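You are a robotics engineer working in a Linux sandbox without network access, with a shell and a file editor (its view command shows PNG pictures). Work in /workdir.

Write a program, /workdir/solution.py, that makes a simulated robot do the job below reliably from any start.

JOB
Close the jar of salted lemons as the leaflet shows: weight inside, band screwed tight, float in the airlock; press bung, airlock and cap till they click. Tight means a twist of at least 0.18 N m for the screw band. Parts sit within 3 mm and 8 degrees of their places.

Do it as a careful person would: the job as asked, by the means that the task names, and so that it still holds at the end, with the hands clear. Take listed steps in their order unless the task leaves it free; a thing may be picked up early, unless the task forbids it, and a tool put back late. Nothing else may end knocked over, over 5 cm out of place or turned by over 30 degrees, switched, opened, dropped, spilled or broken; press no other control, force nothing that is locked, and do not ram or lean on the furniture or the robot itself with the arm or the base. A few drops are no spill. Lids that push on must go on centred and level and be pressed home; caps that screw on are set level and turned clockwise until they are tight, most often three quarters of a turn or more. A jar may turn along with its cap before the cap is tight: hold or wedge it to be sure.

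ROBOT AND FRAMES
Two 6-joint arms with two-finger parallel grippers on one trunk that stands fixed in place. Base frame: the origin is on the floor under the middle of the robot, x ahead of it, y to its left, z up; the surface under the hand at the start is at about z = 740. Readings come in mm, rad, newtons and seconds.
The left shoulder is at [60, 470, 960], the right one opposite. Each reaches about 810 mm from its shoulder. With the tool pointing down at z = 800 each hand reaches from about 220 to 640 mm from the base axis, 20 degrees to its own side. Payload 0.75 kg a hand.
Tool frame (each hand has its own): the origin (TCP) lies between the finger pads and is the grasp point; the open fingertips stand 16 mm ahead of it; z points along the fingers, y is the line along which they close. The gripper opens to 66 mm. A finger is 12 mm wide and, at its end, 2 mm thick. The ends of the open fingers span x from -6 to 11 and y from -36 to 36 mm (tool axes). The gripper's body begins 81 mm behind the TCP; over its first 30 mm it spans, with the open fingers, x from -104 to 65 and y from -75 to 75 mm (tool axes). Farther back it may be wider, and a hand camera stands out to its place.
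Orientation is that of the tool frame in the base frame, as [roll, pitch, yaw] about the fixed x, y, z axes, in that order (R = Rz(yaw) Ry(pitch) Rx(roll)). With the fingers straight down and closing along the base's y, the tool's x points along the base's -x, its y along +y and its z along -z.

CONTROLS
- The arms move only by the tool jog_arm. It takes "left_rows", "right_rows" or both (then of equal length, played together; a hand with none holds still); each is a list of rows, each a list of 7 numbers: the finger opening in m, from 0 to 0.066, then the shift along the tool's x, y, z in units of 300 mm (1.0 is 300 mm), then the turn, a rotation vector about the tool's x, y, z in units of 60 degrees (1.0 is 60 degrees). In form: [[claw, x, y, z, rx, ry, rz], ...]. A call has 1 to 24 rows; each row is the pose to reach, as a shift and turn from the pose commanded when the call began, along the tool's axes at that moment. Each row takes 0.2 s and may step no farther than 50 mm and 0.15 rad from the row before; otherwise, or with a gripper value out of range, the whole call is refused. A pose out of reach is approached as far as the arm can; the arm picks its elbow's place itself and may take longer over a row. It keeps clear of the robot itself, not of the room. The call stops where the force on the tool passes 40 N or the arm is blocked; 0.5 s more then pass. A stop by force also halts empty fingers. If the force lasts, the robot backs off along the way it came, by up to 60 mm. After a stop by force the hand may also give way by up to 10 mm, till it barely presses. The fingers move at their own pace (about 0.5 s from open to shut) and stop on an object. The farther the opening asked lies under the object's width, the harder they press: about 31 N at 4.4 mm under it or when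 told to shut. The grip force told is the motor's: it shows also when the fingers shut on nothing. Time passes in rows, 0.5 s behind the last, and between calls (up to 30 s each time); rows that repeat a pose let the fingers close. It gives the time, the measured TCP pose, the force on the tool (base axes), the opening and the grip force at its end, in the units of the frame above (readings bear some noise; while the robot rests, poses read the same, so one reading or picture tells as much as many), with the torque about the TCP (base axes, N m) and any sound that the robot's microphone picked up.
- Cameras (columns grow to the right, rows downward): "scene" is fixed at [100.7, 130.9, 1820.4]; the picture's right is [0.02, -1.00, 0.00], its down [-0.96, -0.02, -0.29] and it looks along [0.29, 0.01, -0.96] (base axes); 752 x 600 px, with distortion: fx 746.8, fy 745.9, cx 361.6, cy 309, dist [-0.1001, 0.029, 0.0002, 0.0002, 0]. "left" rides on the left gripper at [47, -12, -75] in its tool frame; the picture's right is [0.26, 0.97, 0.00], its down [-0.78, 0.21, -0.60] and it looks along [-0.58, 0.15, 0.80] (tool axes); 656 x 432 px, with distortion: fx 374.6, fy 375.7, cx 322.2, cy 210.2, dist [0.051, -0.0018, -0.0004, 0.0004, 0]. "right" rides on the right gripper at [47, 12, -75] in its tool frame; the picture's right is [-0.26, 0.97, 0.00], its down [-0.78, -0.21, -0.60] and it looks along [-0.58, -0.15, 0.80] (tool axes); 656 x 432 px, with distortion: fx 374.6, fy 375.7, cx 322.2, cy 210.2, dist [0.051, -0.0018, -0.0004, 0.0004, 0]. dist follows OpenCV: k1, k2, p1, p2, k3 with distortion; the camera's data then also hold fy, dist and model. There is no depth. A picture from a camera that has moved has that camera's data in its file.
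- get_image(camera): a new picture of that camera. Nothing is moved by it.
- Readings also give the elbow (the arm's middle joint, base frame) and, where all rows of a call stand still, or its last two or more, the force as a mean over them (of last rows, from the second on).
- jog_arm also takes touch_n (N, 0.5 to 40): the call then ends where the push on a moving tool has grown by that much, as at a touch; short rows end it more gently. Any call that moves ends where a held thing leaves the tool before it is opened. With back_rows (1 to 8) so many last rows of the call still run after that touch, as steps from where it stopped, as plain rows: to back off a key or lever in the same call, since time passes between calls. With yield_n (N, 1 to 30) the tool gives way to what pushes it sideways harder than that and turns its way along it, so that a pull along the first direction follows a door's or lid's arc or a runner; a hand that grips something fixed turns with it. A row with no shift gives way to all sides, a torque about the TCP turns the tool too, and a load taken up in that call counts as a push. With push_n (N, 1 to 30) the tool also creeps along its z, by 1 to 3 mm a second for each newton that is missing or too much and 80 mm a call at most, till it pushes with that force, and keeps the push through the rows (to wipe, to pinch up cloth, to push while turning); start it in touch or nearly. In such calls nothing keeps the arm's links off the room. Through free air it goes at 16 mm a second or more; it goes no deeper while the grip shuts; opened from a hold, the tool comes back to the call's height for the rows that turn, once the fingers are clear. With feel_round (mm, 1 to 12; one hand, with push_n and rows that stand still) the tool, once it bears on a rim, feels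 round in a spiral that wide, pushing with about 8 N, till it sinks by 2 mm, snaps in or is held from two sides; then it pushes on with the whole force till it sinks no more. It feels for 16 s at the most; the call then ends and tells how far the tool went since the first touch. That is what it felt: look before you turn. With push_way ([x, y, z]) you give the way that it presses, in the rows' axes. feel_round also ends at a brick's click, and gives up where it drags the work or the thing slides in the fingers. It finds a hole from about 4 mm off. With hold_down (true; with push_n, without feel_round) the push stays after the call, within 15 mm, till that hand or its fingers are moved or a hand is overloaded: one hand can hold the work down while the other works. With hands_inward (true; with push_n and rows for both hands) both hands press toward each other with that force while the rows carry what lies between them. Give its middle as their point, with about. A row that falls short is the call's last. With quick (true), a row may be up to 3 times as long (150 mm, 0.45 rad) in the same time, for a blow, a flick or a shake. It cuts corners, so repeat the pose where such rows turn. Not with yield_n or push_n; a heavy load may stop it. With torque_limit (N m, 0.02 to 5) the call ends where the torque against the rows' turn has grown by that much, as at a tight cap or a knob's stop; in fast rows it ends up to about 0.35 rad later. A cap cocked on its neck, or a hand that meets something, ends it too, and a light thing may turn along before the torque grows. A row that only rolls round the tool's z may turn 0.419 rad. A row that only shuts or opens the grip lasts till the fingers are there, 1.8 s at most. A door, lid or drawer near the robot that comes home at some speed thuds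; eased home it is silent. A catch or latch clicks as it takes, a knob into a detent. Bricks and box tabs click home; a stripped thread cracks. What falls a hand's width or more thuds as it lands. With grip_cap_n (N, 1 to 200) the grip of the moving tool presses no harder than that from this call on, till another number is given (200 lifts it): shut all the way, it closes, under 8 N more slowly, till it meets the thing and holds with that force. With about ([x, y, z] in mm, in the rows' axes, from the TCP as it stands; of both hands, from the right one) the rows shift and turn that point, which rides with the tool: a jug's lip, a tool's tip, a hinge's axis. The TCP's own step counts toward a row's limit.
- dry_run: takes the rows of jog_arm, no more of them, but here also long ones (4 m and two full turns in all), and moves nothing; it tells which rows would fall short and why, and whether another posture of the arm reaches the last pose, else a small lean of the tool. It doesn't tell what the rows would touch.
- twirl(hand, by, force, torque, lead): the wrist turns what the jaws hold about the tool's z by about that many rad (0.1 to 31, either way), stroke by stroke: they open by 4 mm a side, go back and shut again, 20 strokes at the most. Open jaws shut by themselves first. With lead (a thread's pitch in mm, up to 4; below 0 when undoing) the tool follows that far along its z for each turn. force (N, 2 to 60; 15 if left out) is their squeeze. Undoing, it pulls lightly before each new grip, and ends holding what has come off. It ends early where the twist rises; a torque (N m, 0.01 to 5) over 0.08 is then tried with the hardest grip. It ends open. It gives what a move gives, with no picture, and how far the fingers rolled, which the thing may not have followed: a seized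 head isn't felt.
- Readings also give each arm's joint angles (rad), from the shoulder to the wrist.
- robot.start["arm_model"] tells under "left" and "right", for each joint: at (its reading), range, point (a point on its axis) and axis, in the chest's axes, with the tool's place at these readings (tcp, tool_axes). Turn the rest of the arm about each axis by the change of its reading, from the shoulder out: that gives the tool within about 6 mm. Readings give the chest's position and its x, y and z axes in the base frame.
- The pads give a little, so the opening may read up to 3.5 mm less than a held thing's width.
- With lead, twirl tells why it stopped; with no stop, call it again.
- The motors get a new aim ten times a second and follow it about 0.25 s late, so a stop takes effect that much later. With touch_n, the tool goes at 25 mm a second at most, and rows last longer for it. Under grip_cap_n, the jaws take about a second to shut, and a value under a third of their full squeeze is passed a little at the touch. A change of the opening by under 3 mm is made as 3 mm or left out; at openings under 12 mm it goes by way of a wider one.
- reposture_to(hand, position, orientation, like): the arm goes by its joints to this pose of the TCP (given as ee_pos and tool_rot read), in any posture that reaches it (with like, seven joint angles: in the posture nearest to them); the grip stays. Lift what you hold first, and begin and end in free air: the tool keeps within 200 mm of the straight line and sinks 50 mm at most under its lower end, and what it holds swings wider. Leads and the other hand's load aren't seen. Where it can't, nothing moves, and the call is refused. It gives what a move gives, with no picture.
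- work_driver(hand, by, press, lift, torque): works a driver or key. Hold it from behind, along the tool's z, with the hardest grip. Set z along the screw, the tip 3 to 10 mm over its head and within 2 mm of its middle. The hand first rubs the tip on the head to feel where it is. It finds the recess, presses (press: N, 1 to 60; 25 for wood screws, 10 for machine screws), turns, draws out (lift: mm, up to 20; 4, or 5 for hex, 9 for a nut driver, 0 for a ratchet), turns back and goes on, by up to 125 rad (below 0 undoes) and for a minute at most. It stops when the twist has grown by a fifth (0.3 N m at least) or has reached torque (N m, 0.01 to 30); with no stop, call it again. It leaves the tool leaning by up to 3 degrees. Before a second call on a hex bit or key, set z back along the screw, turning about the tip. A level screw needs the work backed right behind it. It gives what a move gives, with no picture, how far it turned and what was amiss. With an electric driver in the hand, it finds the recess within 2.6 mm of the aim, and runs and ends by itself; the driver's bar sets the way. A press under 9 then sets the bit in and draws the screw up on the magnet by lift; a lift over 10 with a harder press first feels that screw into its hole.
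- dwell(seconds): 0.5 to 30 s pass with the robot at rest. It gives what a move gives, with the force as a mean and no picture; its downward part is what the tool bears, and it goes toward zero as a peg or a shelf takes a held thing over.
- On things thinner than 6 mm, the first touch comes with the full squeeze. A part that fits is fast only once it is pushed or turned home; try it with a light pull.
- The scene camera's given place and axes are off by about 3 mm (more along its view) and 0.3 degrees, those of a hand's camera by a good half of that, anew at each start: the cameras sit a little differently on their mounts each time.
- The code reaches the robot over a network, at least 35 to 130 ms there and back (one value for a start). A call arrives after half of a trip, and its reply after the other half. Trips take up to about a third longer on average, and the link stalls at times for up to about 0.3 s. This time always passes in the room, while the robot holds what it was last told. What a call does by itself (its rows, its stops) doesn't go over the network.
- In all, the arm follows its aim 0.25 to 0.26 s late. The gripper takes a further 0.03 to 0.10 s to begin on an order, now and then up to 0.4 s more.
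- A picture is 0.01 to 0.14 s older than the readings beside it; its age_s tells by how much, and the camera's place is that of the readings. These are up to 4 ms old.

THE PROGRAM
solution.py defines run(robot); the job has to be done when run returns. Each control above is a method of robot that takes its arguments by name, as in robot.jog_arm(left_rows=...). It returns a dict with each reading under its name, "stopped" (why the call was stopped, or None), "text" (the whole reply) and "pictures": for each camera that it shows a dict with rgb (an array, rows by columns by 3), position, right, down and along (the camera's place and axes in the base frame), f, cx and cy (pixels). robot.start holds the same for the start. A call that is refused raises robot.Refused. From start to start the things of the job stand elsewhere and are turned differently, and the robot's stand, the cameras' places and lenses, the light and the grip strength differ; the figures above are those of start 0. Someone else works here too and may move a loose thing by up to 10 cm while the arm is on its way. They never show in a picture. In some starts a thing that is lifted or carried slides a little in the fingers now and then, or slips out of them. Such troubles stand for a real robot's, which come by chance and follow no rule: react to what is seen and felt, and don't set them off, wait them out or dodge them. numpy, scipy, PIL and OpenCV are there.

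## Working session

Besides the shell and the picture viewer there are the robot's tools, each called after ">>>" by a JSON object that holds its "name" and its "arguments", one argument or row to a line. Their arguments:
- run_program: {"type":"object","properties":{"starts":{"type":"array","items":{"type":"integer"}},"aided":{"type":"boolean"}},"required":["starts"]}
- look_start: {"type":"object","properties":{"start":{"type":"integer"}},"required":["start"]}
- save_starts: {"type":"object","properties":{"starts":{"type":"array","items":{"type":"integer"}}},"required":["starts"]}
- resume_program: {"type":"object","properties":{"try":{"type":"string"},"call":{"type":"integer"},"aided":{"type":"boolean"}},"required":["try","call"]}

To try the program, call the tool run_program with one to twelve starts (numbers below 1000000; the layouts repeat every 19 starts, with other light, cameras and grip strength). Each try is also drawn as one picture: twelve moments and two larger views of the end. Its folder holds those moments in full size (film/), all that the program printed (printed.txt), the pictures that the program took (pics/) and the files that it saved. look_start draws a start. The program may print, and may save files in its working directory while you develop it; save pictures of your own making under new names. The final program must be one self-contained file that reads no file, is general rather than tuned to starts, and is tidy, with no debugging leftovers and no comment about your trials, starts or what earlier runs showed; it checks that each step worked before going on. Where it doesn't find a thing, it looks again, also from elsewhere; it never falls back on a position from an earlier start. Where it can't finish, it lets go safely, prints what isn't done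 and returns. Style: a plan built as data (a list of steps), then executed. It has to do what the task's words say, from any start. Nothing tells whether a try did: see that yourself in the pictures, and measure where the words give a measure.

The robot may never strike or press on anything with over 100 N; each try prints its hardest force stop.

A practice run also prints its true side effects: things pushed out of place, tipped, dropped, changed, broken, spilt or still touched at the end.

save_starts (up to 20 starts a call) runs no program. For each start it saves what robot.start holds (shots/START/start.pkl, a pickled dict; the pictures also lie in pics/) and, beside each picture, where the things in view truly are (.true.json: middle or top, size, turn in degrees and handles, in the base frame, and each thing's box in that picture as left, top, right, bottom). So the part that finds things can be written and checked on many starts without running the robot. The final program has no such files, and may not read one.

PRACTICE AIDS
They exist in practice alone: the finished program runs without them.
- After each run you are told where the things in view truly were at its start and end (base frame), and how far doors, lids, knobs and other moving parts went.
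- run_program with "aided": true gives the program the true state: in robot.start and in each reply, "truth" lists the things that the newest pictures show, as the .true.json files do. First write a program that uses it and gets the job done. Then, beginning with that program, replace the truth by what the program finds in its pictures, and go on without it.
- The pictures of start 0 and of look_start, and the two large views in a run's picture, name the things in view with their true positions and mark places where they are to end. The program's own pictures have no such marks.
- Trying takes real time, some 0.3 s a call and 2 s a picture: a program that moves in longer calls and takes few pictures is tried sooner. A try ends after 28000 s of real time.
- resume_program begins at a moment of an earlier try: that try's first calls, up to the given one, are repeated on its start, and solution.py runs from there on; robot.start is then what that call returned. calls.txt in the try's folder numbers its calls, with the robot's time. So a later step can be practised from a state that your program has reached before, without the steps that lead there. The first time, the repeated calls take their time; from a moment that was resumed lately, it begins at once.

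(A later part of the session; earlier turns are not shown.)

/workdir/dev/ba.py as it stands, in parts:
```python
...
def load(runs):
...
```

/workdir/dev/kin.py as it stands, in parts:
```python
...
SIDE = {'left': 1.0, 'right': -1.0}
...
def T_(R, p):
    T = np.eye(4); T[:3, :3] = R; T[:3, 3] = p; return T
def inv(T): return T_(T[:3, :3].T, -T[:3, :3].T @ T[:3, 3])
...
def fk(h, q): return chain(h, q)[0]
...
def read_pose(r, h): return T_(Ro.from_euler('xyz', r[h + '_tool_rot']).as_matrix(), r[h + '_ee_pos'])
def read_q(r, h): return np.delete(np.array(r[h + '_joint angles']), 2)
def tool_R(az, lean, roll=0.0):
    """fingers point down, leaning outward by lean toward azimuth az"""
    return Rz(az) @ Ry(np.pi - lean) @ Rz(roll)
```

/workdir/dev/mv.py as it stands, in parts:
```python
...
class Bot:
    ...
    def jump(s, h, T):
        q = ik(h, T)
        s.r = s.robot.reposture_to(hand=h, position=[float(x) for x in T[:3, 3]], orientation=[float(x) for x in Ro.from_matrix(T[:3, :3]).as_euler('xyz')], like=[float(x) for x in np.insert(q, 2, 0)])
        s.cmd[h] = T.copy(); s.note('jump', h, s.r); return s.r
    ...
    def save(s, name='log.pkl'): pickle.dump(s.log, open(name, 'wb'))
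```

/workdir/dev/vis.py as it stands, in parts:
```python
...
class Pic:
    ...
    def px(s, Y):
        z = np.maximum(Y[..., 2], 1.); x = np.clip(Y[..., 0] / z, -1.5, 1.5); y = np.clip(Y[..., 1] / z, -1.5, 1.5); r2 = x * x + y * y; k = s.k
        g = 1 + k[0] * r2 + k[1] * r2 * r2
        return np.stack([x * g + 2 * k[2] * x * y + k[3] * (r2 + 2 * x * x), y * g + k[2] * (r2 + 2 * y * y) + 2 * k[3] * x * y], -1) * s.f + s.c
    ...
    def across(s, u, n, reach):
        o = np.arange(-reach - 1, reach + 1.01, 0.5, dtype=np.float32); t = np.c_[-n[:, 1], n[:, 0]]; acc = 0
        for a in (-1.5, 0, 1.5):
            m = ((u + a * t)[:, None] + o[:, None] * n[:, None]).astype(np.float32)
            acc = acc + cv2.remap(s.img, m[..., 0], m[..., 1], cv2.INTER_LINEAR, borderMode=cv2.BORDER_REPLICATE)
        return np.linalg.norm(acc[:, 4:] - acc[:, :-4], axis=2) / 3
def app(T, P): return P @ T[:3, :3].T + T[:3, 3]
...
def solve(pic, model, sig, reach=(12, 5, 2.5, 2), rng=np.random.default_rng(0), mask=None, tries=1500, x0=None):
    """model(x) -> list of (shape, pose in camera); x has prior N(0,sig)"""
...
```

View /workdir/tmp/a.png

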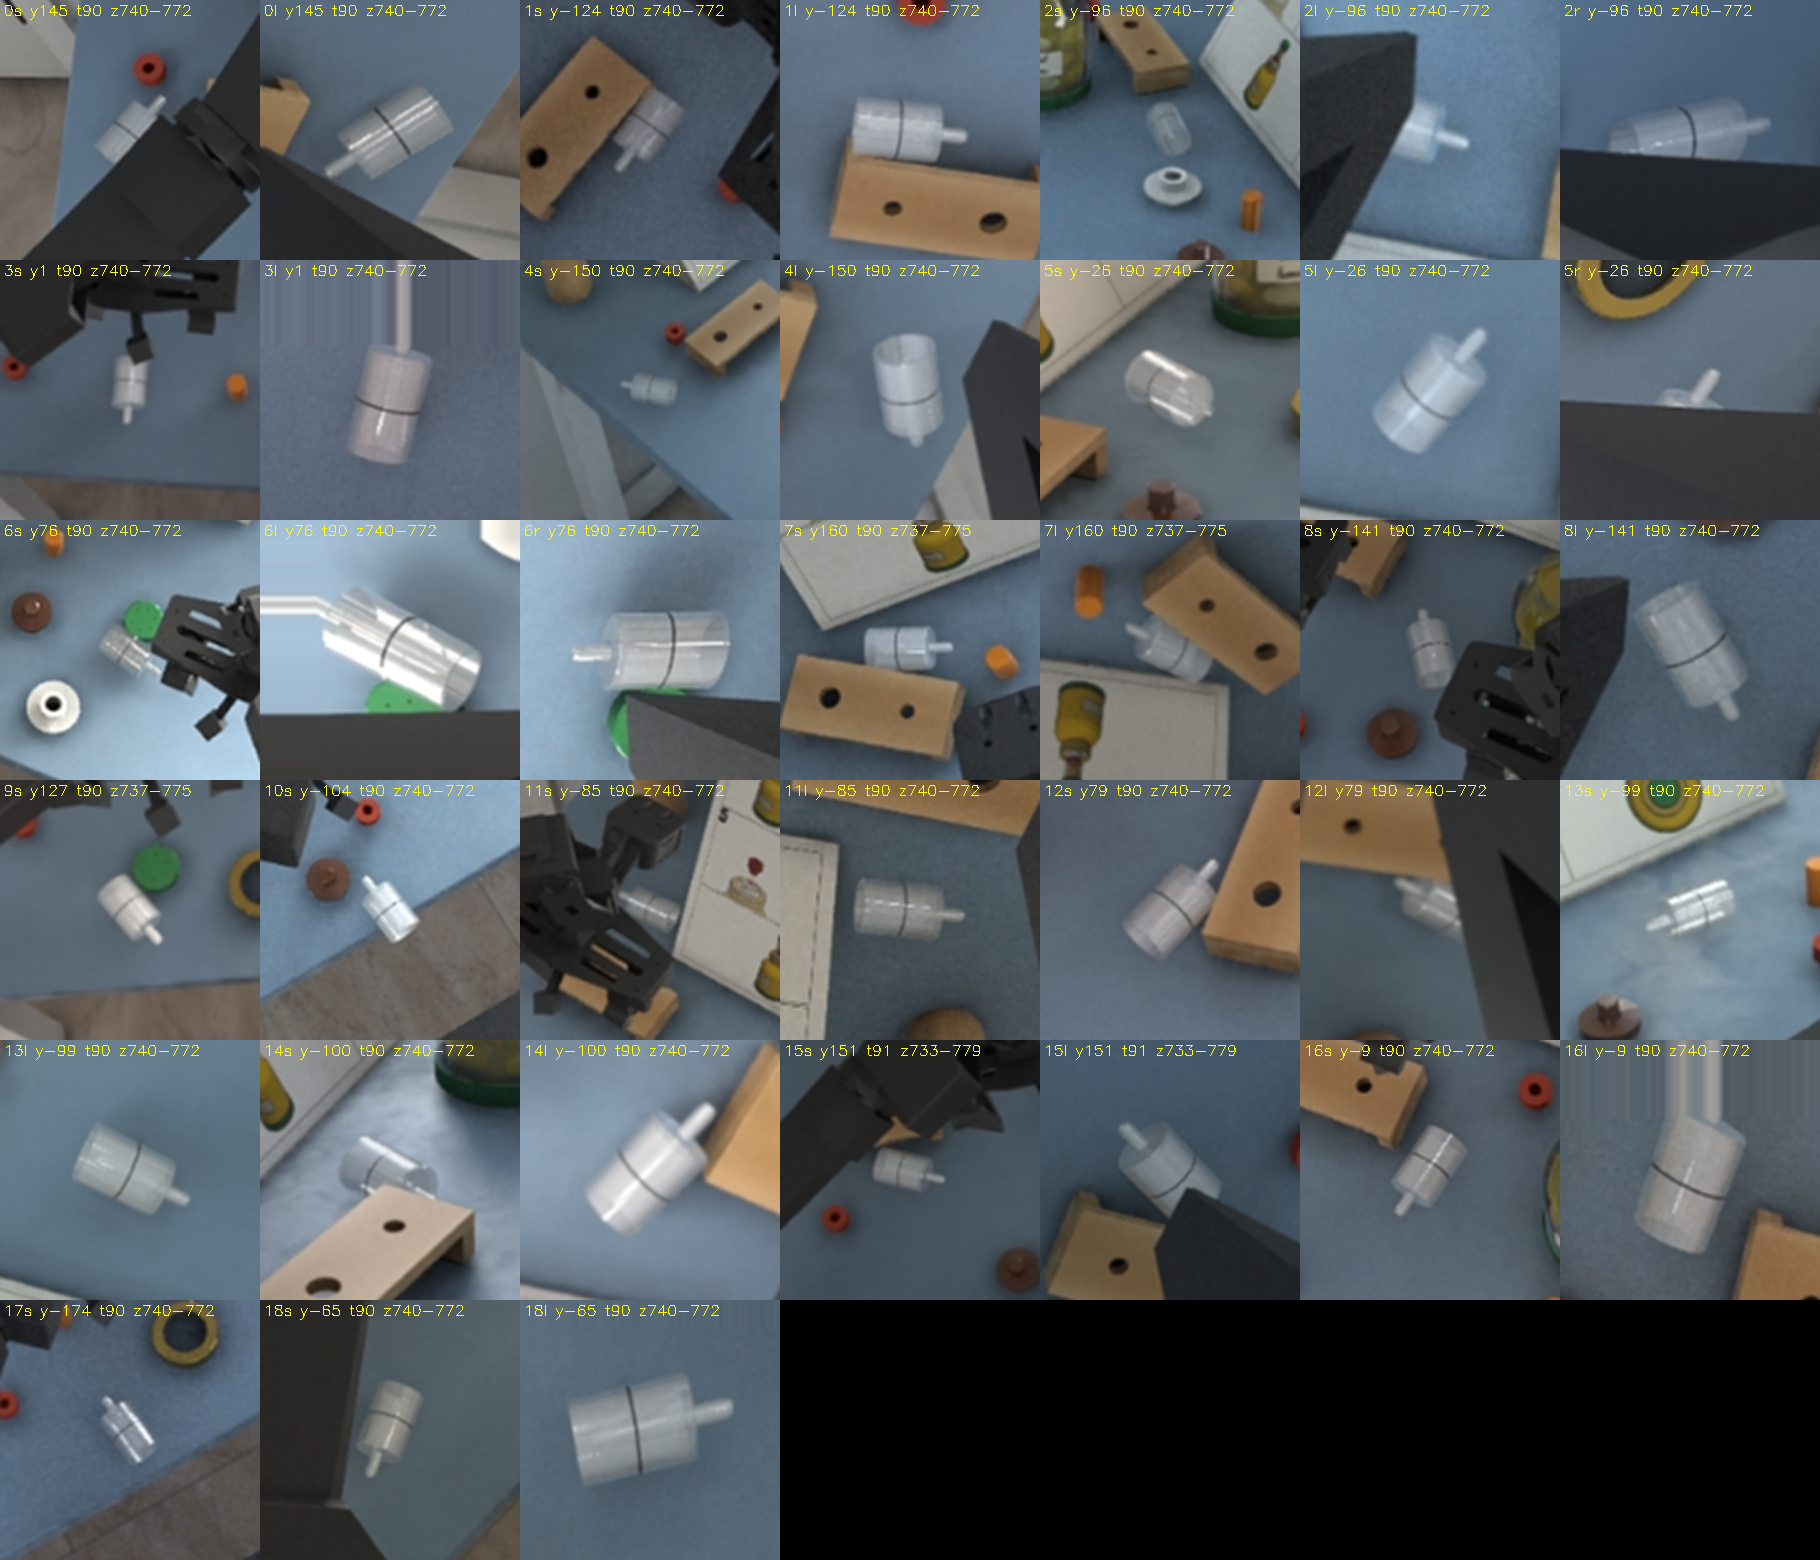

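```bash
cd /workdir; cat > dev/an17.py <<'E'
import sys; sys.path.insert(0,'/workdir/dev')
from ba import *
import glob
ims=[]
for r in sorted(glob.glob('runs/00[2-6]*/log.pkl')):
    for e in pickle.load(open(r,'rb')):
        if e['kind']=='pic' and e.get('name')=='fingers':
            print(r,e['cam'],e['last'][e['cam']+'_gripper_width']); ims.append(e['r']['pictures'][e['cam']]['rgb'][...,::-1])
ims=ims[:6]
while len(ims)%3: ims.append(ims[0]*0)
cv2.imwrite('tmp/a.png',np.vstack([np.hstack(ims[i:i+3]) for i in range(0,len(ims),3)]))
st=pickle.load(open('tmp/ba.pkl','rb'))
for h in SIDE: x=st['kx'][h]; print(h,'offs',np.degrees(x[:6]),'cam',np.degrees(x[6:9]),x[9:12],'flex mrad/Nm',x[12:18]*1000,'base',np.degrees(x[18:21]),x[21:])
print({k:round(float(v),2) for k,v in st['par'].items()})
E
python3 dev/an17.py
```

```text
runs/004_start16/log.pkl left 65.9
runs/004_start16/log.pkl left 49.9
runs/004_start16/log.pkl left 35.1
runs/004_start16/log.pkl left 19.9
runs/004_start16/log.pkl left 10.1
runs/004_start16/log.pkl left 0.0
runs/004_start16/log.pkl right 65.9
runs/004_start16/log.pkl right 49.9
runs/004_start16/log.pkl right 35.1
runs/004_start16/log.pkl right 19.9
runs/004_start16/log.pkl right 10.1
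runs/004_start16/log.pkl right 0.0
left offs [ 0.33  0.12  0.05 -1.76  1.44  1.67] cam [ 0.15 -0.06 -0.06] [ 0.65  0.78 -0.34] flex mrad/Nm [ 0.   -0.4   0.49 -0.38  1.15 -4.38] base [-0.07  0.15 -0.  ] [ 3.88 -0.37 -0.54]
right offs [ 1.71  0.44 -0.32 -5.07 -0.11 -2.06] cam [ 0.11  0.03 -0.02] [2.31 0.42 1.61] flex mrad/Nm [ 0.   -0.34 -0.53 -4.07 -5.64  0.8 ] base [-0.03  0.33  0.  ] [-0.24  2.36  0.9 ]
{'w_r': 19.95, 'w_c': 1.0, 'w_h': 6.97, 'w_k': 6.81, 'w_kt': 5.96, 'w_H': 20.71, 'l_i': 7.22, 'l_ih': 18.15, 'l_a': 7.91, 'l_b': 7.92, 'l_r': 25.76, 'l_k': 12.53, 'l_H': 19.17, 'b_r': 29.24, 'b_h': 15.69, 'b_t': 27.81, 'b_H': 17.44, 'b_i': 19.43, 'u_0': 6.81, 'u_1': 7.14, 'u_a': 8.52, 'u_r': 11.46, 'u_H': 19.43, 'u_i': 4.07, 'u_ih': 18.55, 'f_r': 8.93, 'f_h': 30.91, 'c_r': 19.35, 'c_h': 11.98, 'c_t': 18.84, 'c_H': 12.39, 'j_r': 46.82, 'j_h': 13.27, 'j_t': 45.09, 'j_H': 14.9}
```

View /workdir/tmp/a.png

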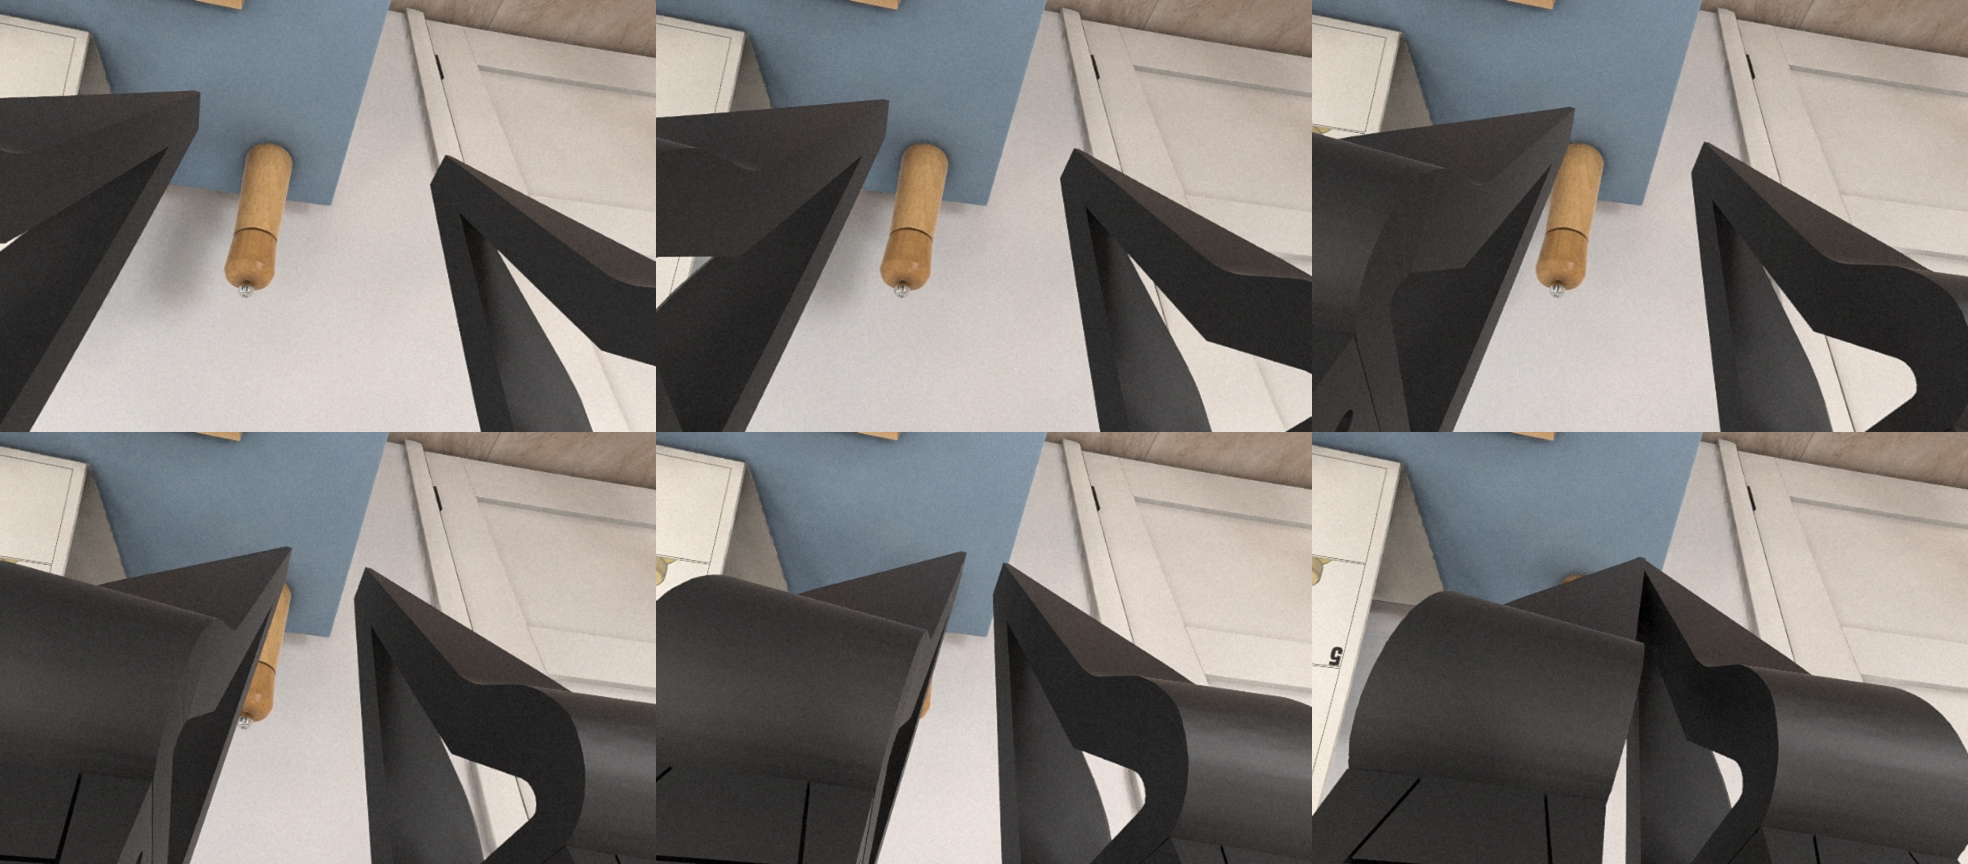

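```bash
cd /workdir; cat > dev/an18.py <<'E'
import sys; sys.path.insert(0,'/workdir/dev')
from ba import *
from scipy.optimize import least_squares
st=pickle.load(open('tmp/ba.pkl','rb'))
D=[]
for e in pickle.load(open('runs/004_start16/log.pkl','rb')):
    if e['kind']=='pic' and e.get('name')=='fingers':
        h=e['cam']; pic=Pic(e['r']['pictures'][h]); x=st['kx'][h]
        M=inv(read_pose(e['last'],h))@pic.pose; print(h,M[:3,3],M[:3,:3].ravel()*100)
        D.append([h,pic,M,e['last'][h+'_gripper_width']])
for h in SIDE:
    M=np.mean([d[2] for d in D if d[0]==h],0); U,_,V=np.linalg.svd(M[:3,:3]); M[:3,:3]=U@V; x=st['kx'][h]
    for d in D:
        if d[0]==h: d[2]=M@T_(rv(x[6:9]),x[9:12])
ims=[]
for h,pic,M,w in [D[0],D[3],D[6],D[9]]:
    im=cv2.resize(((pic.rgb/255.)**.55*255).astype(np.uint8),None,fx=1.5,fy=1.5)[...,::-1].copy()
    for s in(1,-1):
        for z in np.arange(16,-51,-3.):
            a=6+(16-z)/3; t=2+(16-z)/3
            for x,y,c in((a,0,(0,0,255)),(-a,0,(0,255,0)),(a,t,(255,0,0)),(-a,t,(255,255,0))):
                u=pic.px(app(inv(M),np.array([[x,s*(w/2+y),z]])))[0]*1.5; cv2.circle(im,tuple(u.astype(int)),2,c,-1)
    ims.append(im)
cv2.imwrite('tmp/a.png',np.vstack([np.hstack(ims[:2]),np.hstack(ims[2:])]))
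pickle.dump(D,open('tmp/fing.pkl','wb'))
E
python3 dev/an18.py
```

```text
left [ 46.82 -12.57 -74.53] [ 25.6  -77.53 -57.73  96.67  20.61  15.19   0.12 -59.7   80.23]
left [ 46.64 -12.3  -74.5 ] [ 25.58 -77.54 -57.73  96.67  20.68  15.06   0.26 -59.66  80.25]
left [ 46.65 -12.5  -74.4 ] [ 25.61 -77.52 -57.75  96.67  20.62  15.19   0.14 -59.71  80.22]
left [ 46.74 -12.2  -74.55] [ 25.59 -77.5  -57.78  96.67  20.65  15.12   0.22 -59.73  80.2 ]
left [ 46.52 -12.49 -74.47] [ 25.7  -77.48 -57.76  96.64  20.68  15.26   0.12 -59.74  80.19]
left [ 46.52 -12.49 -74.47] [ 25.67 -77.49 -57.76  96.65  20.62  15.28   0.07 -59.74  80.19]
right [ 47.69  13.54 -74.4 ] [-25.5  -77.61 -57.67  96.69 -20.35 -15.37   0.19 -59.68  80.24]
right [ 47.83  13.39 -74.06] [-25.5  -77.51 -57.8   96.69 -20.34 -15.38   0.17 -59.81  80.14]
right [ 47.9   13.64 -74.28] [-25.56 -77.52 -57.77  96.68 -20.43 -15.37   0.11 -59.77  80.17]
right [ 47.91  13.69 -74.25] [-25.62 -77.52 -57.74  96.66 -20.42 -15.47   0.2  -59.78  80.16]
right [ 47.83  13.63 -74.21] [-25.72 -77.51 -57.71  96.64 -20.56 -15.46   0.12 -59.75  80.19]
right [ 47.48  13.29 -74.71] [-25.61 -77.55 -57.71  96.67 -20.46 -15.39   0.13 -59.72  80.21]
```

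View /workdir/tmp/a.png

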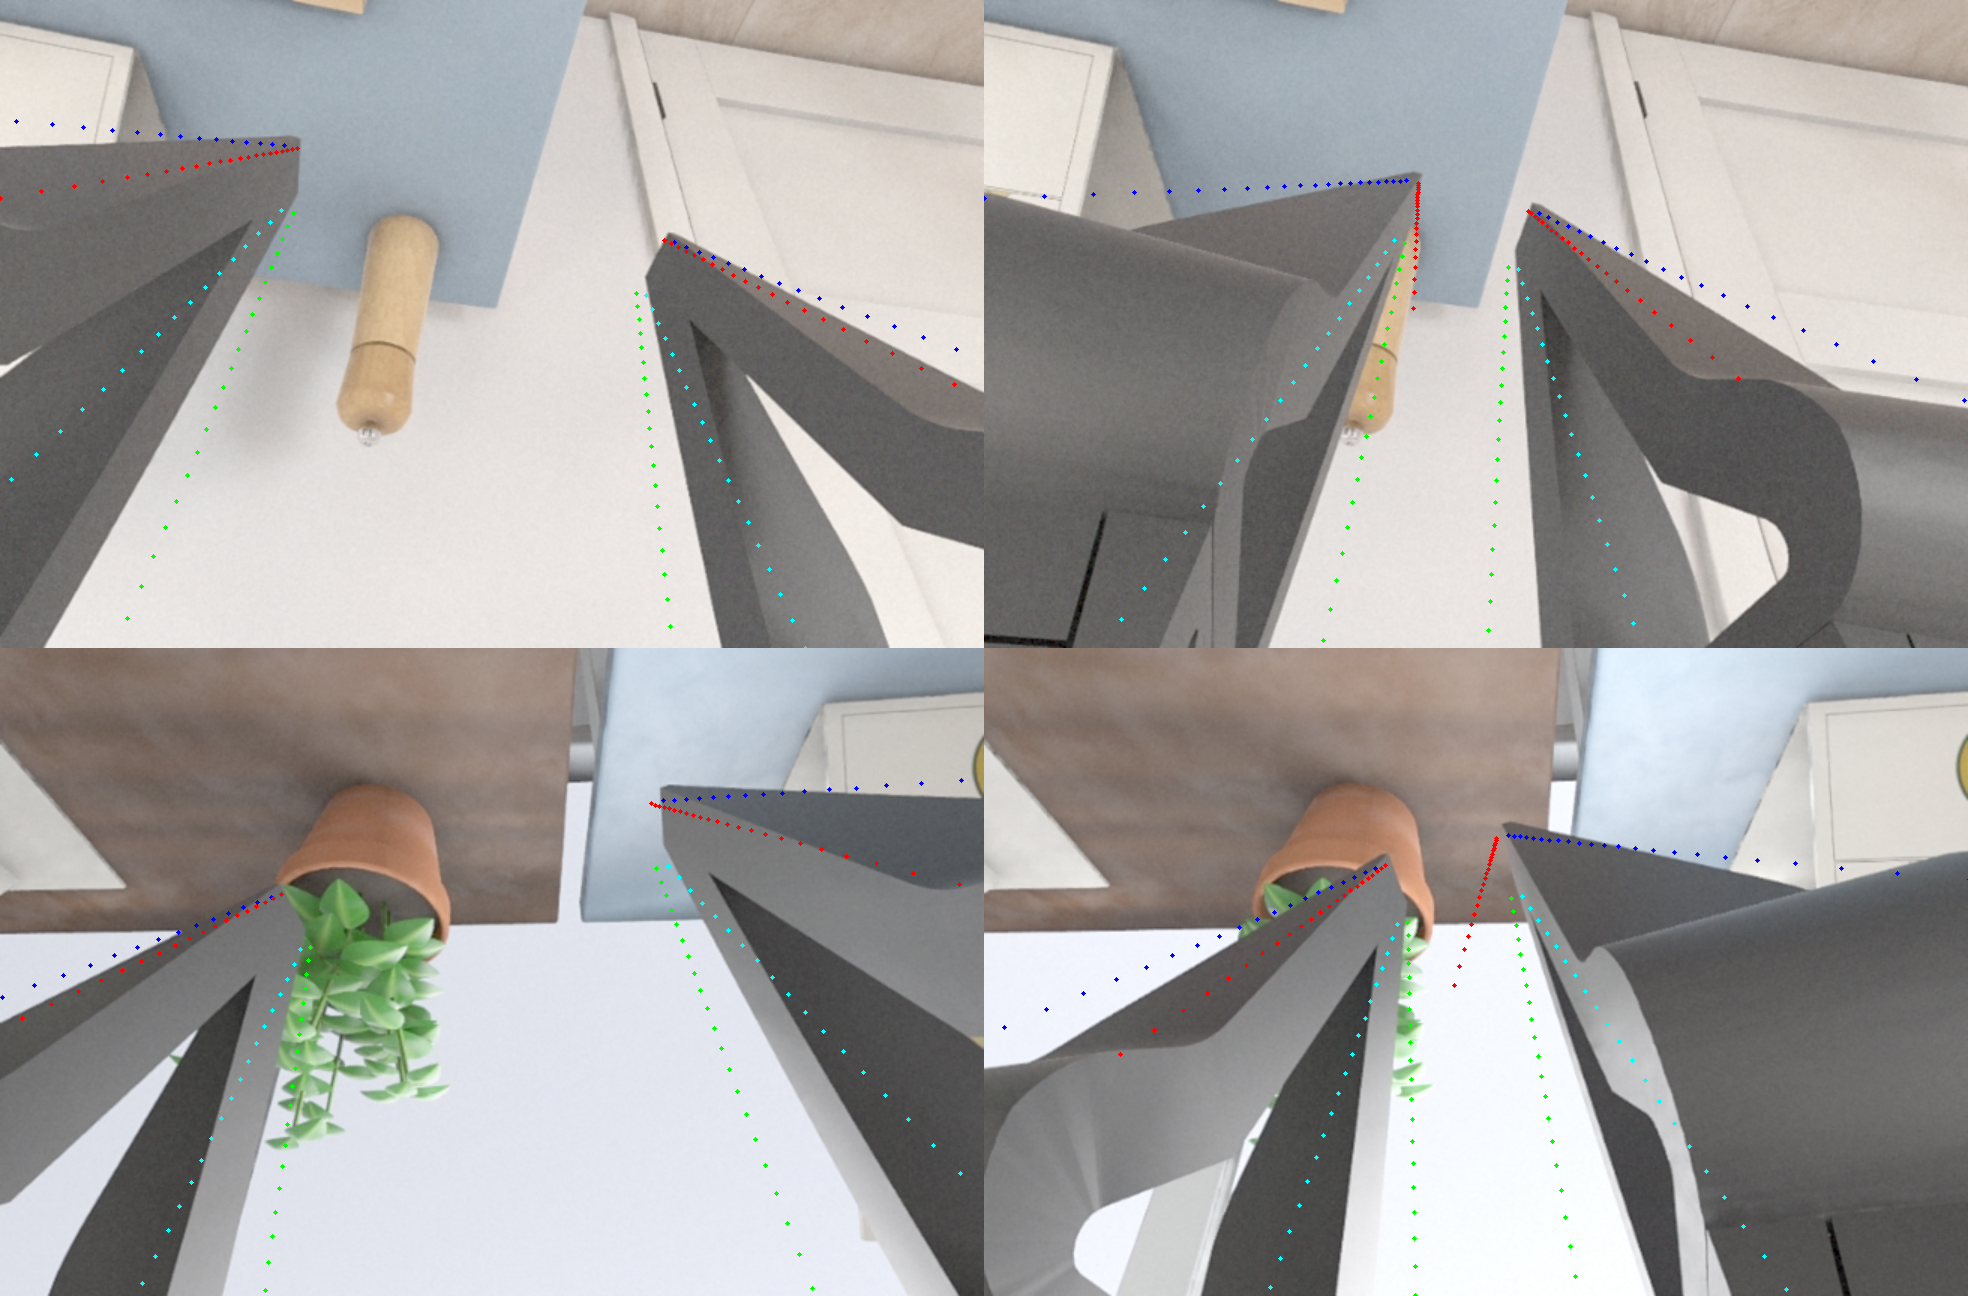

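```bash
cd /workdir; cat > dev/an19.py <<'E'
import sys; sys.path.insert(0,'/workdir/dev')
from ba import *
D=pickle.load(open('tmp/fing.pkl','rb'))
def segs(p,w):
    xa,xc,z0,t,ax,ay,cx,cy=p[:8]; out=[]
    for s in(1,-1):
        A=np.array([xa,s*(w/2+t),z0]); B=np.array([xa,s*w/2,z0]); C=np.array([xc,s*w/2,z0])
        out+=[(A,A+np.array([ax,s*ay,-1])*25,20),(B,C,8),(C,C+np.array([cx,s*cy,-1])*35,20)]
    return out
def pts(p,d):
    h,pic,M,w=d; P=[];T=[]
    for a,b,n in segs(p,w):
        t=(np.arange(n)+1)/(n+1); P.append(a+t[:,None]*(b-a)); T.append(np.tile((b-a)/np.linalg.norm(b-a),(n,1)))
    P=np.vstack(P)-p[8:].reshape(2,3)[int(h=='right')]; Mi=inv(M); u=pic.px(app(Mi,P)); t=pic.px(app(Mi,P+np.vstack(T)*.2))-u
    return u,np.c_[t[:,1],-t[:,0]]/np.linalg.norm(t,axis=1,keepdims=True)
p0=np.r_[8,-2,16,1.5,.22,.33,-.25,.06,np.zeros(6)]; sg=np.r_[2,2,.3,1,.2,.2,.2,.2,[.7]*6]; p=p0.copy()
for K in (25,20,12,8,5,3,2,2):
    H=np.diag(1/sg**2); b=(p0-p)/sg**2; R=[]
    for d in D:
        if d[3]<30: continue
        u,n=pts(p,d); pic=d[1]; g=pic.across(u,n,K); o=np.arange(g.shape[1])*.5-K; j=(g/(1+(o/K)**2)).argmax(1); ii=np.arange(len(u)); jj=np.clip(j,1,len(o)-2)
        e=o[jj]+.25*(g[ii,jj-1]-g[ii,jj+1])/np.minimum(g[ii,jj-1]-2*g[ii,jj]+g[ii,jj+1],-1e-6); e=np.clip(e,-K,K); W=(g[ii,j]>.3)/(1+(e/(K/2))**2)/(K/2)**2
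        J=np.stack([((pts(p+1e-4*a,d)[0]-u)*n).sum(1)/1e-4 for a in np.eye(14)],1); H+=J.T@(J*W[:,None]); b+=J.T@(W*e); R.append(e)
    p=p+np.linalg.solve(H,b); print(K,np.median(np.abs(R)),p)
ims=[]
for d in [D[0],D[2],D[6],D[8]]:
    im=cv2.resize(((d[1].rgb/255.)**.55*255).astype(np.uint8),None,fx=1.5,fy=1.5)[...,::-1].copy()
    for u in pts(p,d)[0]: cv2.circle(im,tuple(np.round((u+.5)*1.5-.5).astype(int)),1,(0,0,255),-1)
    ims.append(im)
cv2.imwrite('tmp/a.png',np.vstack([np.hstack(ims[:2]),np.hstack(ims[2:])]))
for h in SIDE:
    A=[];Y=[];RR=[];Q=[]
    for r in ('003','004','005'):
        for e in pickle.load(open(f'runs/{r}_start16/log.pkl','rb')):
            if e['kind']=='pic' and e['cam']==h:
                T=read_pose(e['last'],h); C=Pic(e['r']['pictures'][h]).pose; A.append(np.c_[T[:3,:3],np.eye(3)]); Y.append(C[:3,3]-T[:3,3]); RR.append(T[:3,:3].T@C[:3,:3]); Q.append(fk(h,read_q(e['last'],h))[:3,3]-T[:3,3])
    A=np.vstack(A);Y=np.concatenate(Y); c=np.linalg.lstsq(A,Y,rcond=None)[0]; r=(A@c-Y).reshape(-1,3); print(h,len(RR),c,r.std(0),np.median(abs(r),0)*1.48,'rot mrad',np.std([vr(RR[0].T@x) for x in RR],0)*1000,'fk-ee',np.mean(Q,0),np.std(Q,0))
E
python3 dev/an19.py
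```

```text
25 2.4984652707353234 [ 8.03 -2.02 16.07  1.79  0.16  0.49 -0.3   0.1   0.35 -0.11 -0.42 -0.35 -0.87  0.07]
20 1.5057057995582 [ 7.97 -2.12 16.08  1.79  0.18  0.48 -0.4   0.13  0.3  -0.24 -0.32 -0.28 -1.31 -0.12]
12 0.6555170565843582 [ 7.94 -2.09 16.08  1.82  0.19  0.47 -0.42  0.13  0.34 -0.28 -0.42 -0.32 -1.39 -0.04]
8 0.48764939699321985 [ 7.91 -2.04 16.08  1.87  0.19  0.46 -0.39  0.11  0.37 -0.26 -0.48 -0.36 -1.36  0.02]
5 0.3735077381134033 [ 7.96 -2.02 16.08  1.79  0.19  0.46 -0.35  0.1   0.44 -0.2  -0.63 -0.43 -1.33  0.19]
3 0.2264513373374939 [ 7.97 -2.01 16.06  1.85  0.19  0.46 -0.35  0.09  0.49 -0.2  -0.72 -0.48 -1.32  0.38]
2 0.20511499047279358 [ 7.96 -2.03 16.05  1.93  0.19  0.46 -0.34  0.09  0.51 -0.2  -0.76 -0.5  -1.32  0.49]
2 0.20633412897586823 [ 7.96 -2.04 16.04  1.94  0.19  0.46 -0.34  0.09  0.52 -0.19 -0.76 -0.51 -1.32  0.52]
left 98 [ 47.14 -12.51 -75.51   0.73  -0.06  -0.84] [0.16 0.16 0.23] [0.17 0.16 0.17] rot mrad [1.23 1.1  1.03] fk-ee [ 0.32 -0.19 -0.06] [0.27 0.27 0.32]
right 92 [ 47.19  12.51 -75.48  -0.42   0.9   -1.12] [0.18 0.2  0.18] [0.17 0.2  0.19] rot mrad [1.41 0.93 1.01] fk-ee [ 0.22  0.24 -0.06] [0.28 0.25 0.36]
```

View /workdir/tmp/a.png

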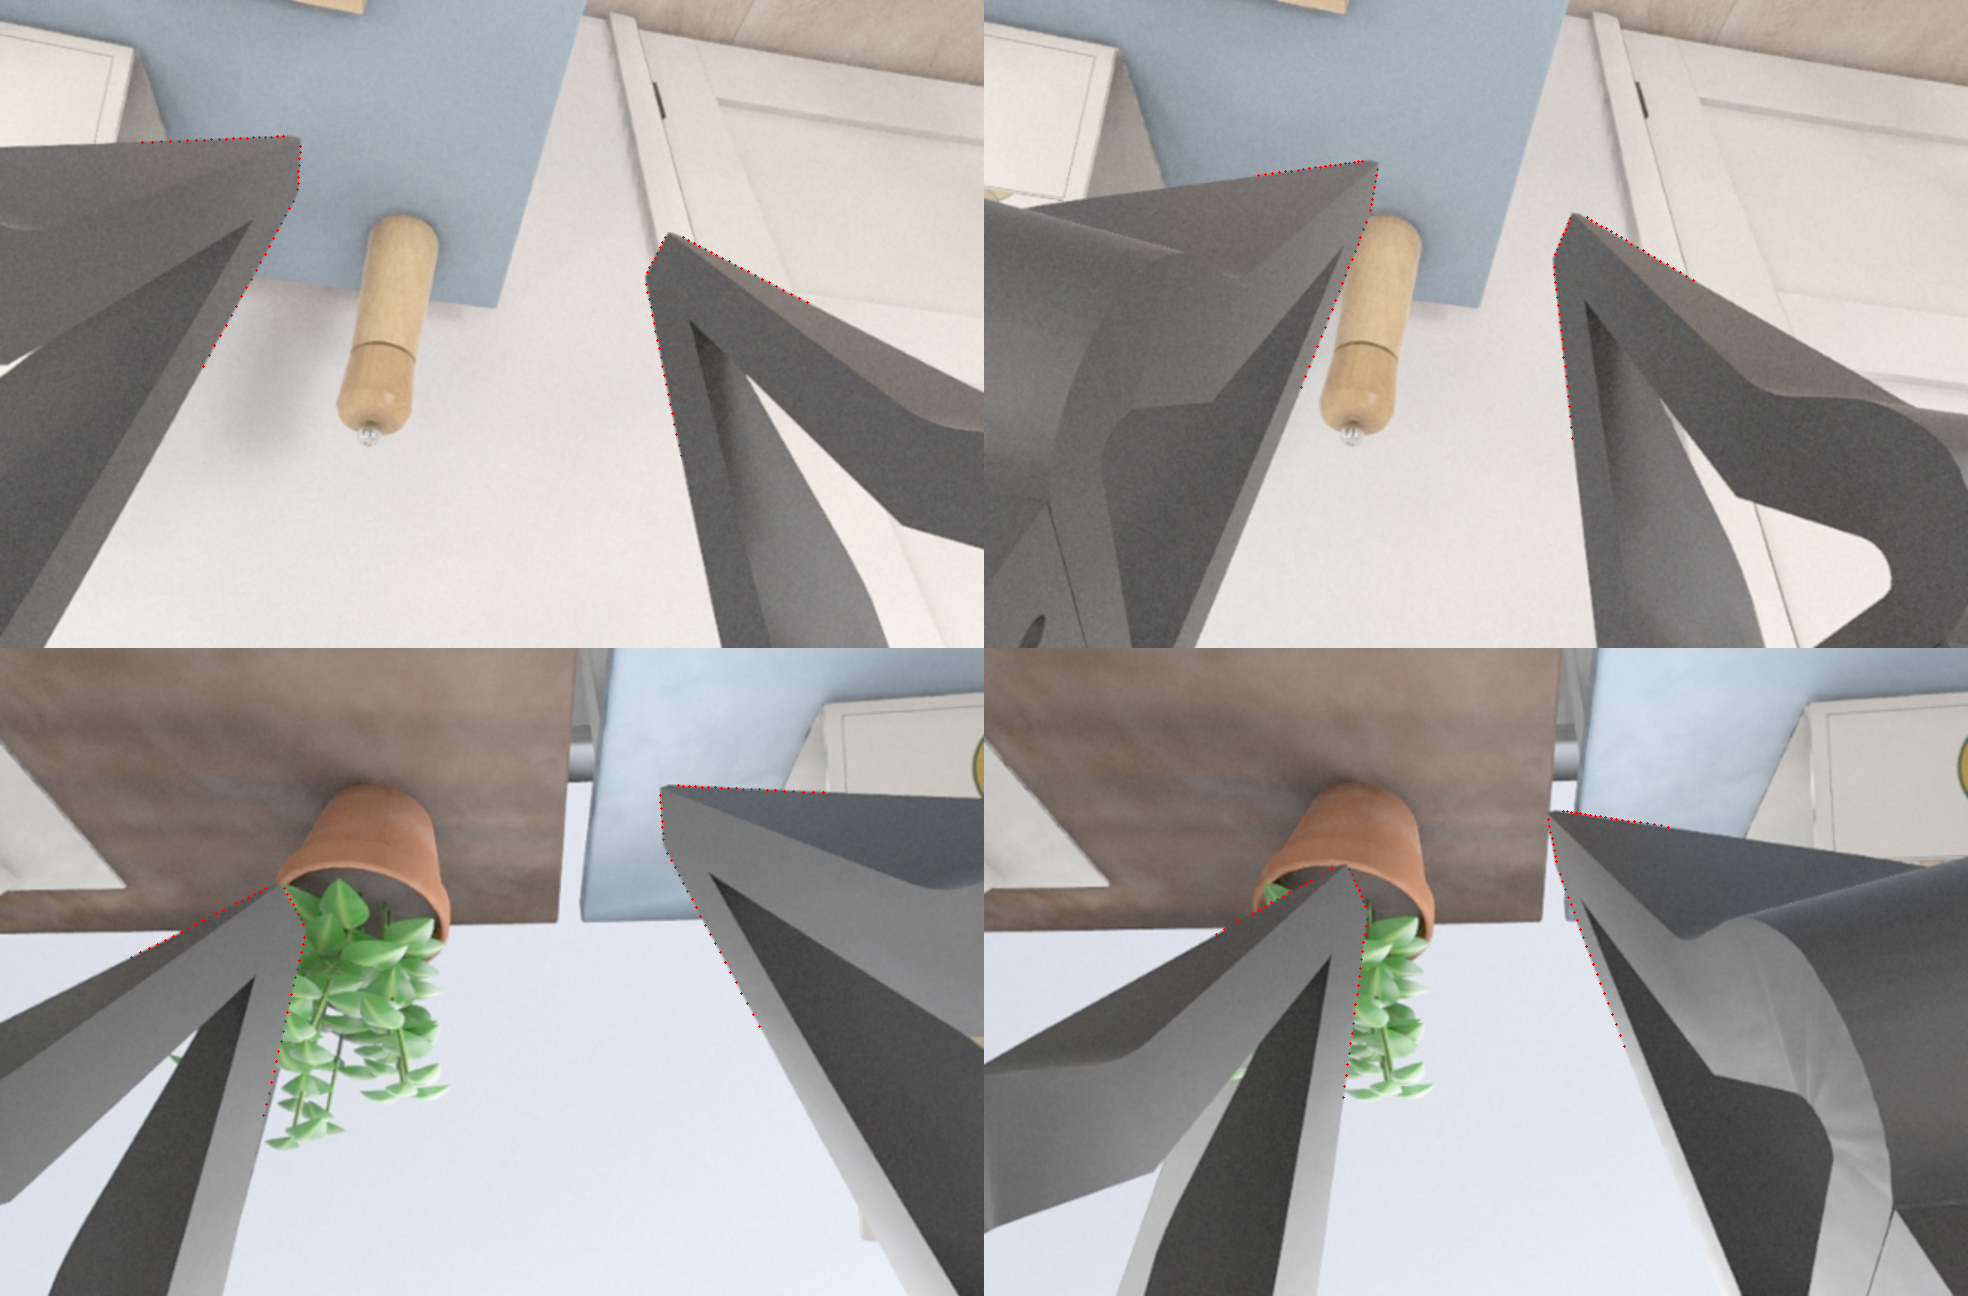

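```bash
cd /workdir
cat > dev/an20.py <<'E'
import sys; sys.path.insert(0,'/workdir/dev')
from ba import *
for s in range(19):
    r=pickle.load(open(f'shots/{s}/start.pkl','rb')); out=[]
    for h in SIDE:
        T=read_pose(r,h); M=inv(T)@Pic(r['pictures'][h]).pose; out+=[fk(h,read_q(r,h))[:3,3]-T[:3,3],M[:3,3],M[:3,2]*10,T[:3,3].round()]
    print(s,*out,r['chest position'])
print(r['arm_model']['left'])
E
python3 dev/an20.py
cat > solution.py <<'E'
import sys; sys.path.insert(0, '/workdir/dev')
from mv import *
def run(robot):
    b = Bot(robot)
    pickle.dump(robot.start, open('start.pkl', 'wb'))
    park = {h: T_(tool_R(-SIDE[h]*0.3, 0.0), [270, 440*SIDE[h], 1040]) for h in SIDE}
    for h in SIDE: b.jump(h, park[h])
    b.pic('scene', name='survey')
    for h, s in SIDE.items():
        for x, y, z, az, lean in ((350, 340, 980, 0.15, -0.1), (320, 120, 980, 0.0, -0.1), (300, 200, 970, -0.9, 0.1), (500, 260, 990, -1.8, 0.0)):
            b.jump(h, T_(tool_R(az * s, lean), [x, y * s, z])); b.pic(h, name='survey')
        b.jump(h, park[h])
    b.save()
E
```

```text
0 [ 0.23 -0.48 -0.43] [ 47.33 -12.98 -75.07] [-5.77  1.53  8.03] [ 364.  205. 1052.] [ 0.26 -0.35 -0.24] [ 46.52  12.1  -74.58] [-5.77 -1.52  8.02] [ 277.  -82. 1049.] [-0.1, -0.2, 960.1]
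1 [-0.19 -0.67 -0.63] [ 46.4  -12.55 -74.72] [-5.76  1.54  8.03] [ 339.   98. 1026.] [ 0.    0.47 -0.28] [ 47.52  13.19 -74.02] [-5.77 -1.52  8.03] [ 308. -172. 1098.] [0.1, 0.0, 960.0]
2 [ 0.34 -0.65 -0.29] [ 47.28 -11.96 -74.86] [-5.76  1.53  8.03] [ 367.  198. 1042.] [ 0.32 -0.4   0.22] [ 47.49  11.88 -74.38] [-5.76 -1.52  8.03] [ 329. -128. 1053.] [-0.2, 0.1, 960.0]
3 [ 0.27 -0.58 -0.04] [ 46.55 -12.28 -74.72] [-5.75  1.52  8.04] [ 316.  157. 1091.] [0.55 0.14 0.08] [ 47.47  13.32 -74.85] [-5.75 -1.54  8.04] [ 327. -130. 1049.] [-0.1, 0.1, 960.0]
4 [ 0.47 -0.09 -0.17] [ 46.58 -12.98 -74.83] [-5.76  1.52  8.03] [ 360.  265. 1021.] [0.64 0.39 0.22] [ 46.44  13.52 -74.47] [-5.76 -1.53  8.03] [ 347.  -61. 1030.] [-0.1, 0.1, 960.1]
5 [ 0.16 -0.17 -0.5 ] [ 47.77 -11.83 -74.43] [-5.78  1.55  8.01] [340.  92. 997.] [-0.14  0.64  0.17] [ 47.38  11.58 -74.4 ] [-5.78 -1.51  8.02] [ 268. -108. 1075.] [-0.2, -0.0, 960.2]
6 [ 0.28 -0.33 -0.3 ] [ 47.38 -12.63 -74.9 ] [-5.77  1.51  8.03] [ 326.  135. 1047.] [ 0.3   0.44 -0.35] [ 46.38  12.38 -74.58] [-5.76 -1.53  8.03] [ 364. -204. 1026.] [0.1, -0.1, 960.1]
7 [ 0.   -0.24  0.07] [ 46.98 -13.   -75.04] [-5.78  1.52  8.02] [ 268.  106. 1063.] [0.62 0.34 0.12] [ 47.3   13.18 -74.77] [-5.76 -1.53  8.03] [ 350. -227. 1058.] [-0.1, 0.2, 960.0]
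8 [ 0.01  0.07 -0.46] [ 47.55 -12.63 -74.79] [-5.76  1.53  8.03] [323. 142. 996.] [0.03 0.11 0.05] [ 46.48  12.03 -74.53] [-5.78 -1.52  8.02] [ 260. -126. 1083.] [0.1, 0.1, 960.0]
9 [ 0.42 -0.22  0.6 ] [ 47.62 -11.86 -74.44] [-5.77  1.55  8.02] [344.  80. 996.] [-0.07  0.66 -0.14] [ 47.87  11.83 -74.13] [-5.78 -1.53  8.01] [ 339. -244. 1037.] [-0.0, -0.1, 959.9]
10 [ 0.57 -0.03 -0.6 ] [ 47.72 -12.24 -74.33] [-5.76  1.55  8.02] [375. 182. 998.] [0.23 0.45 0.19] [ 46.9   11.62 -74.43] [-5.77 -1.52  8.03] [ 267. -109. 1062.] [-0.1, 0.1, 959.9]
11 [ 0.21 -0.45  0.03] [ 47.31 -11.83 -75.04] [-5.76  1.5   8.03] [ 374.  185. 1021.] [ 0.35 -0.21 -0.29] [ 47.52  11.97 -74.47] [-5.75 -1.54  8.03] [ 371. -189.  998.] [-0.2, 0.1, 960.1]
12 [-0.02 -0.67 -0.44] [ 47.   -11.88 -74.56] [-5.78  1.52  8.02] [ 306.  177. 1074.] [-0.05  0.43 -0.74] [ 48.    12.48 -74.46] [-5.78 -1.54  8.02] [ 278.  -75. 1061.] [-0.0, 0.1, 959.9]
13 [-0.05 -0.38 -0.51] [ 47.05 -12.39 -74.97] [-5.77  1.54  8.03] [ 288.    9. 1052.] [ 0.22 -0.14 -0.09] [ 47.78  11.96 -74.7 ] [-5.76 -1.52  8.03] [ 354. -319. 1036.] [0.1, -0.0, 960.1]
14 [-0.01 -0.26 -0.2 ] [ 47.75 -12.33 -74.84] [-5.79  1.53  8.01] [372. 189. 997.] [ 0.16  0.21 -0.49] [ 46.87  11.58 -74.31] [-5.78 -1.53  8.02] [346. -66. 996.] [-0.0, 0.0, 960.0]
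15 [-0.01 -0.4  -1.26] [ 46.8  -12.74 -74.86] [-5.77  1.52  8.02] [ 288.   17. 1055.] [0.58 0.22 0.35] [ 47.03  12.88 -74.97] [-5.76 -1.53  8.03] [ 331. -255. 1087.] [-0.1, -0.2, 959.9]
16 [ 0.38 -0.32 -0.07] [ 46.4  -12.58 -74.63] [-5.77  1.51  8.02] [ 367.  199. 1020.] [0.08 0.16 0.58] [ 47.37  13.19 -74.45] [-5.76 -1.55  8.02] [ 376. -178.  996.] [-0.2, -0.1, 960.1]
17 [ 0.4  -0.63 -0.27] [ 47.8  -13.28 -74.47] [-5.76  1.54  8.03] [375. 181. 997.] [ 0.18 -0.   -0.65] [ 46.02  12.64 -74.61] [-5.76 -1.52  8.03] [344. -76. 996.] [0.1, -0.0, 960.1]
18 [ 0.43 -0.64  0.2 ] [ 46.65 -12.22 -74.71] [-5.76  1.53  8.03] [325. 136. 997.] [-0.09  0.26 -0.2 ] [ 48.12  12.81 -74.62] [-5.77 -1.54  8.02] [ 328. -130. 1046.] [-0.3, 0.1, 960.0]
{'at': [0.89919, 0.2536, 0.0, 1.44688, 0.00192, 1.45822, 0.895], 'range': [[-3.05433, 3.05433], [-1.81514, 1.22173], [0.0, 0.0], [0.03491, 3.10669], [-3.05433, 3.05433], [-1.8326, 2.19911], [-3.05433, 3.05433]], 'point': [[60.0, 470.0, -48.0], [60.0, 470.0, 0.0], [60.0, 470.0, 0.0], [142.7, 365.9, 275.5], [266.1, 210.7, 249.6], [327.8, 133.1, 236.6], [326.5, 134.4, 131.9]], 'axis': [[0.0, 0.0, -1.0], [0.7828, 0.6223, 0.0], [0.0, 0.0, 0.0], [0.7828, 0.6223, 0.0], [-0.617, 0.7762, 0.1294], [0.7827, 0.6225, -0.0019], [0.0122, -0.0123, 0.9999]], 'slides': [False, False, False, False, False, False, False], 'tcp': [325.5, 135.5, 36.9], 'tool_axes': [[-0.9999, 0.0031, 0.0114], [0.0033, 0.9999, 0.0122], [-0.0114, 0.0123, -0.9999]]}
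```

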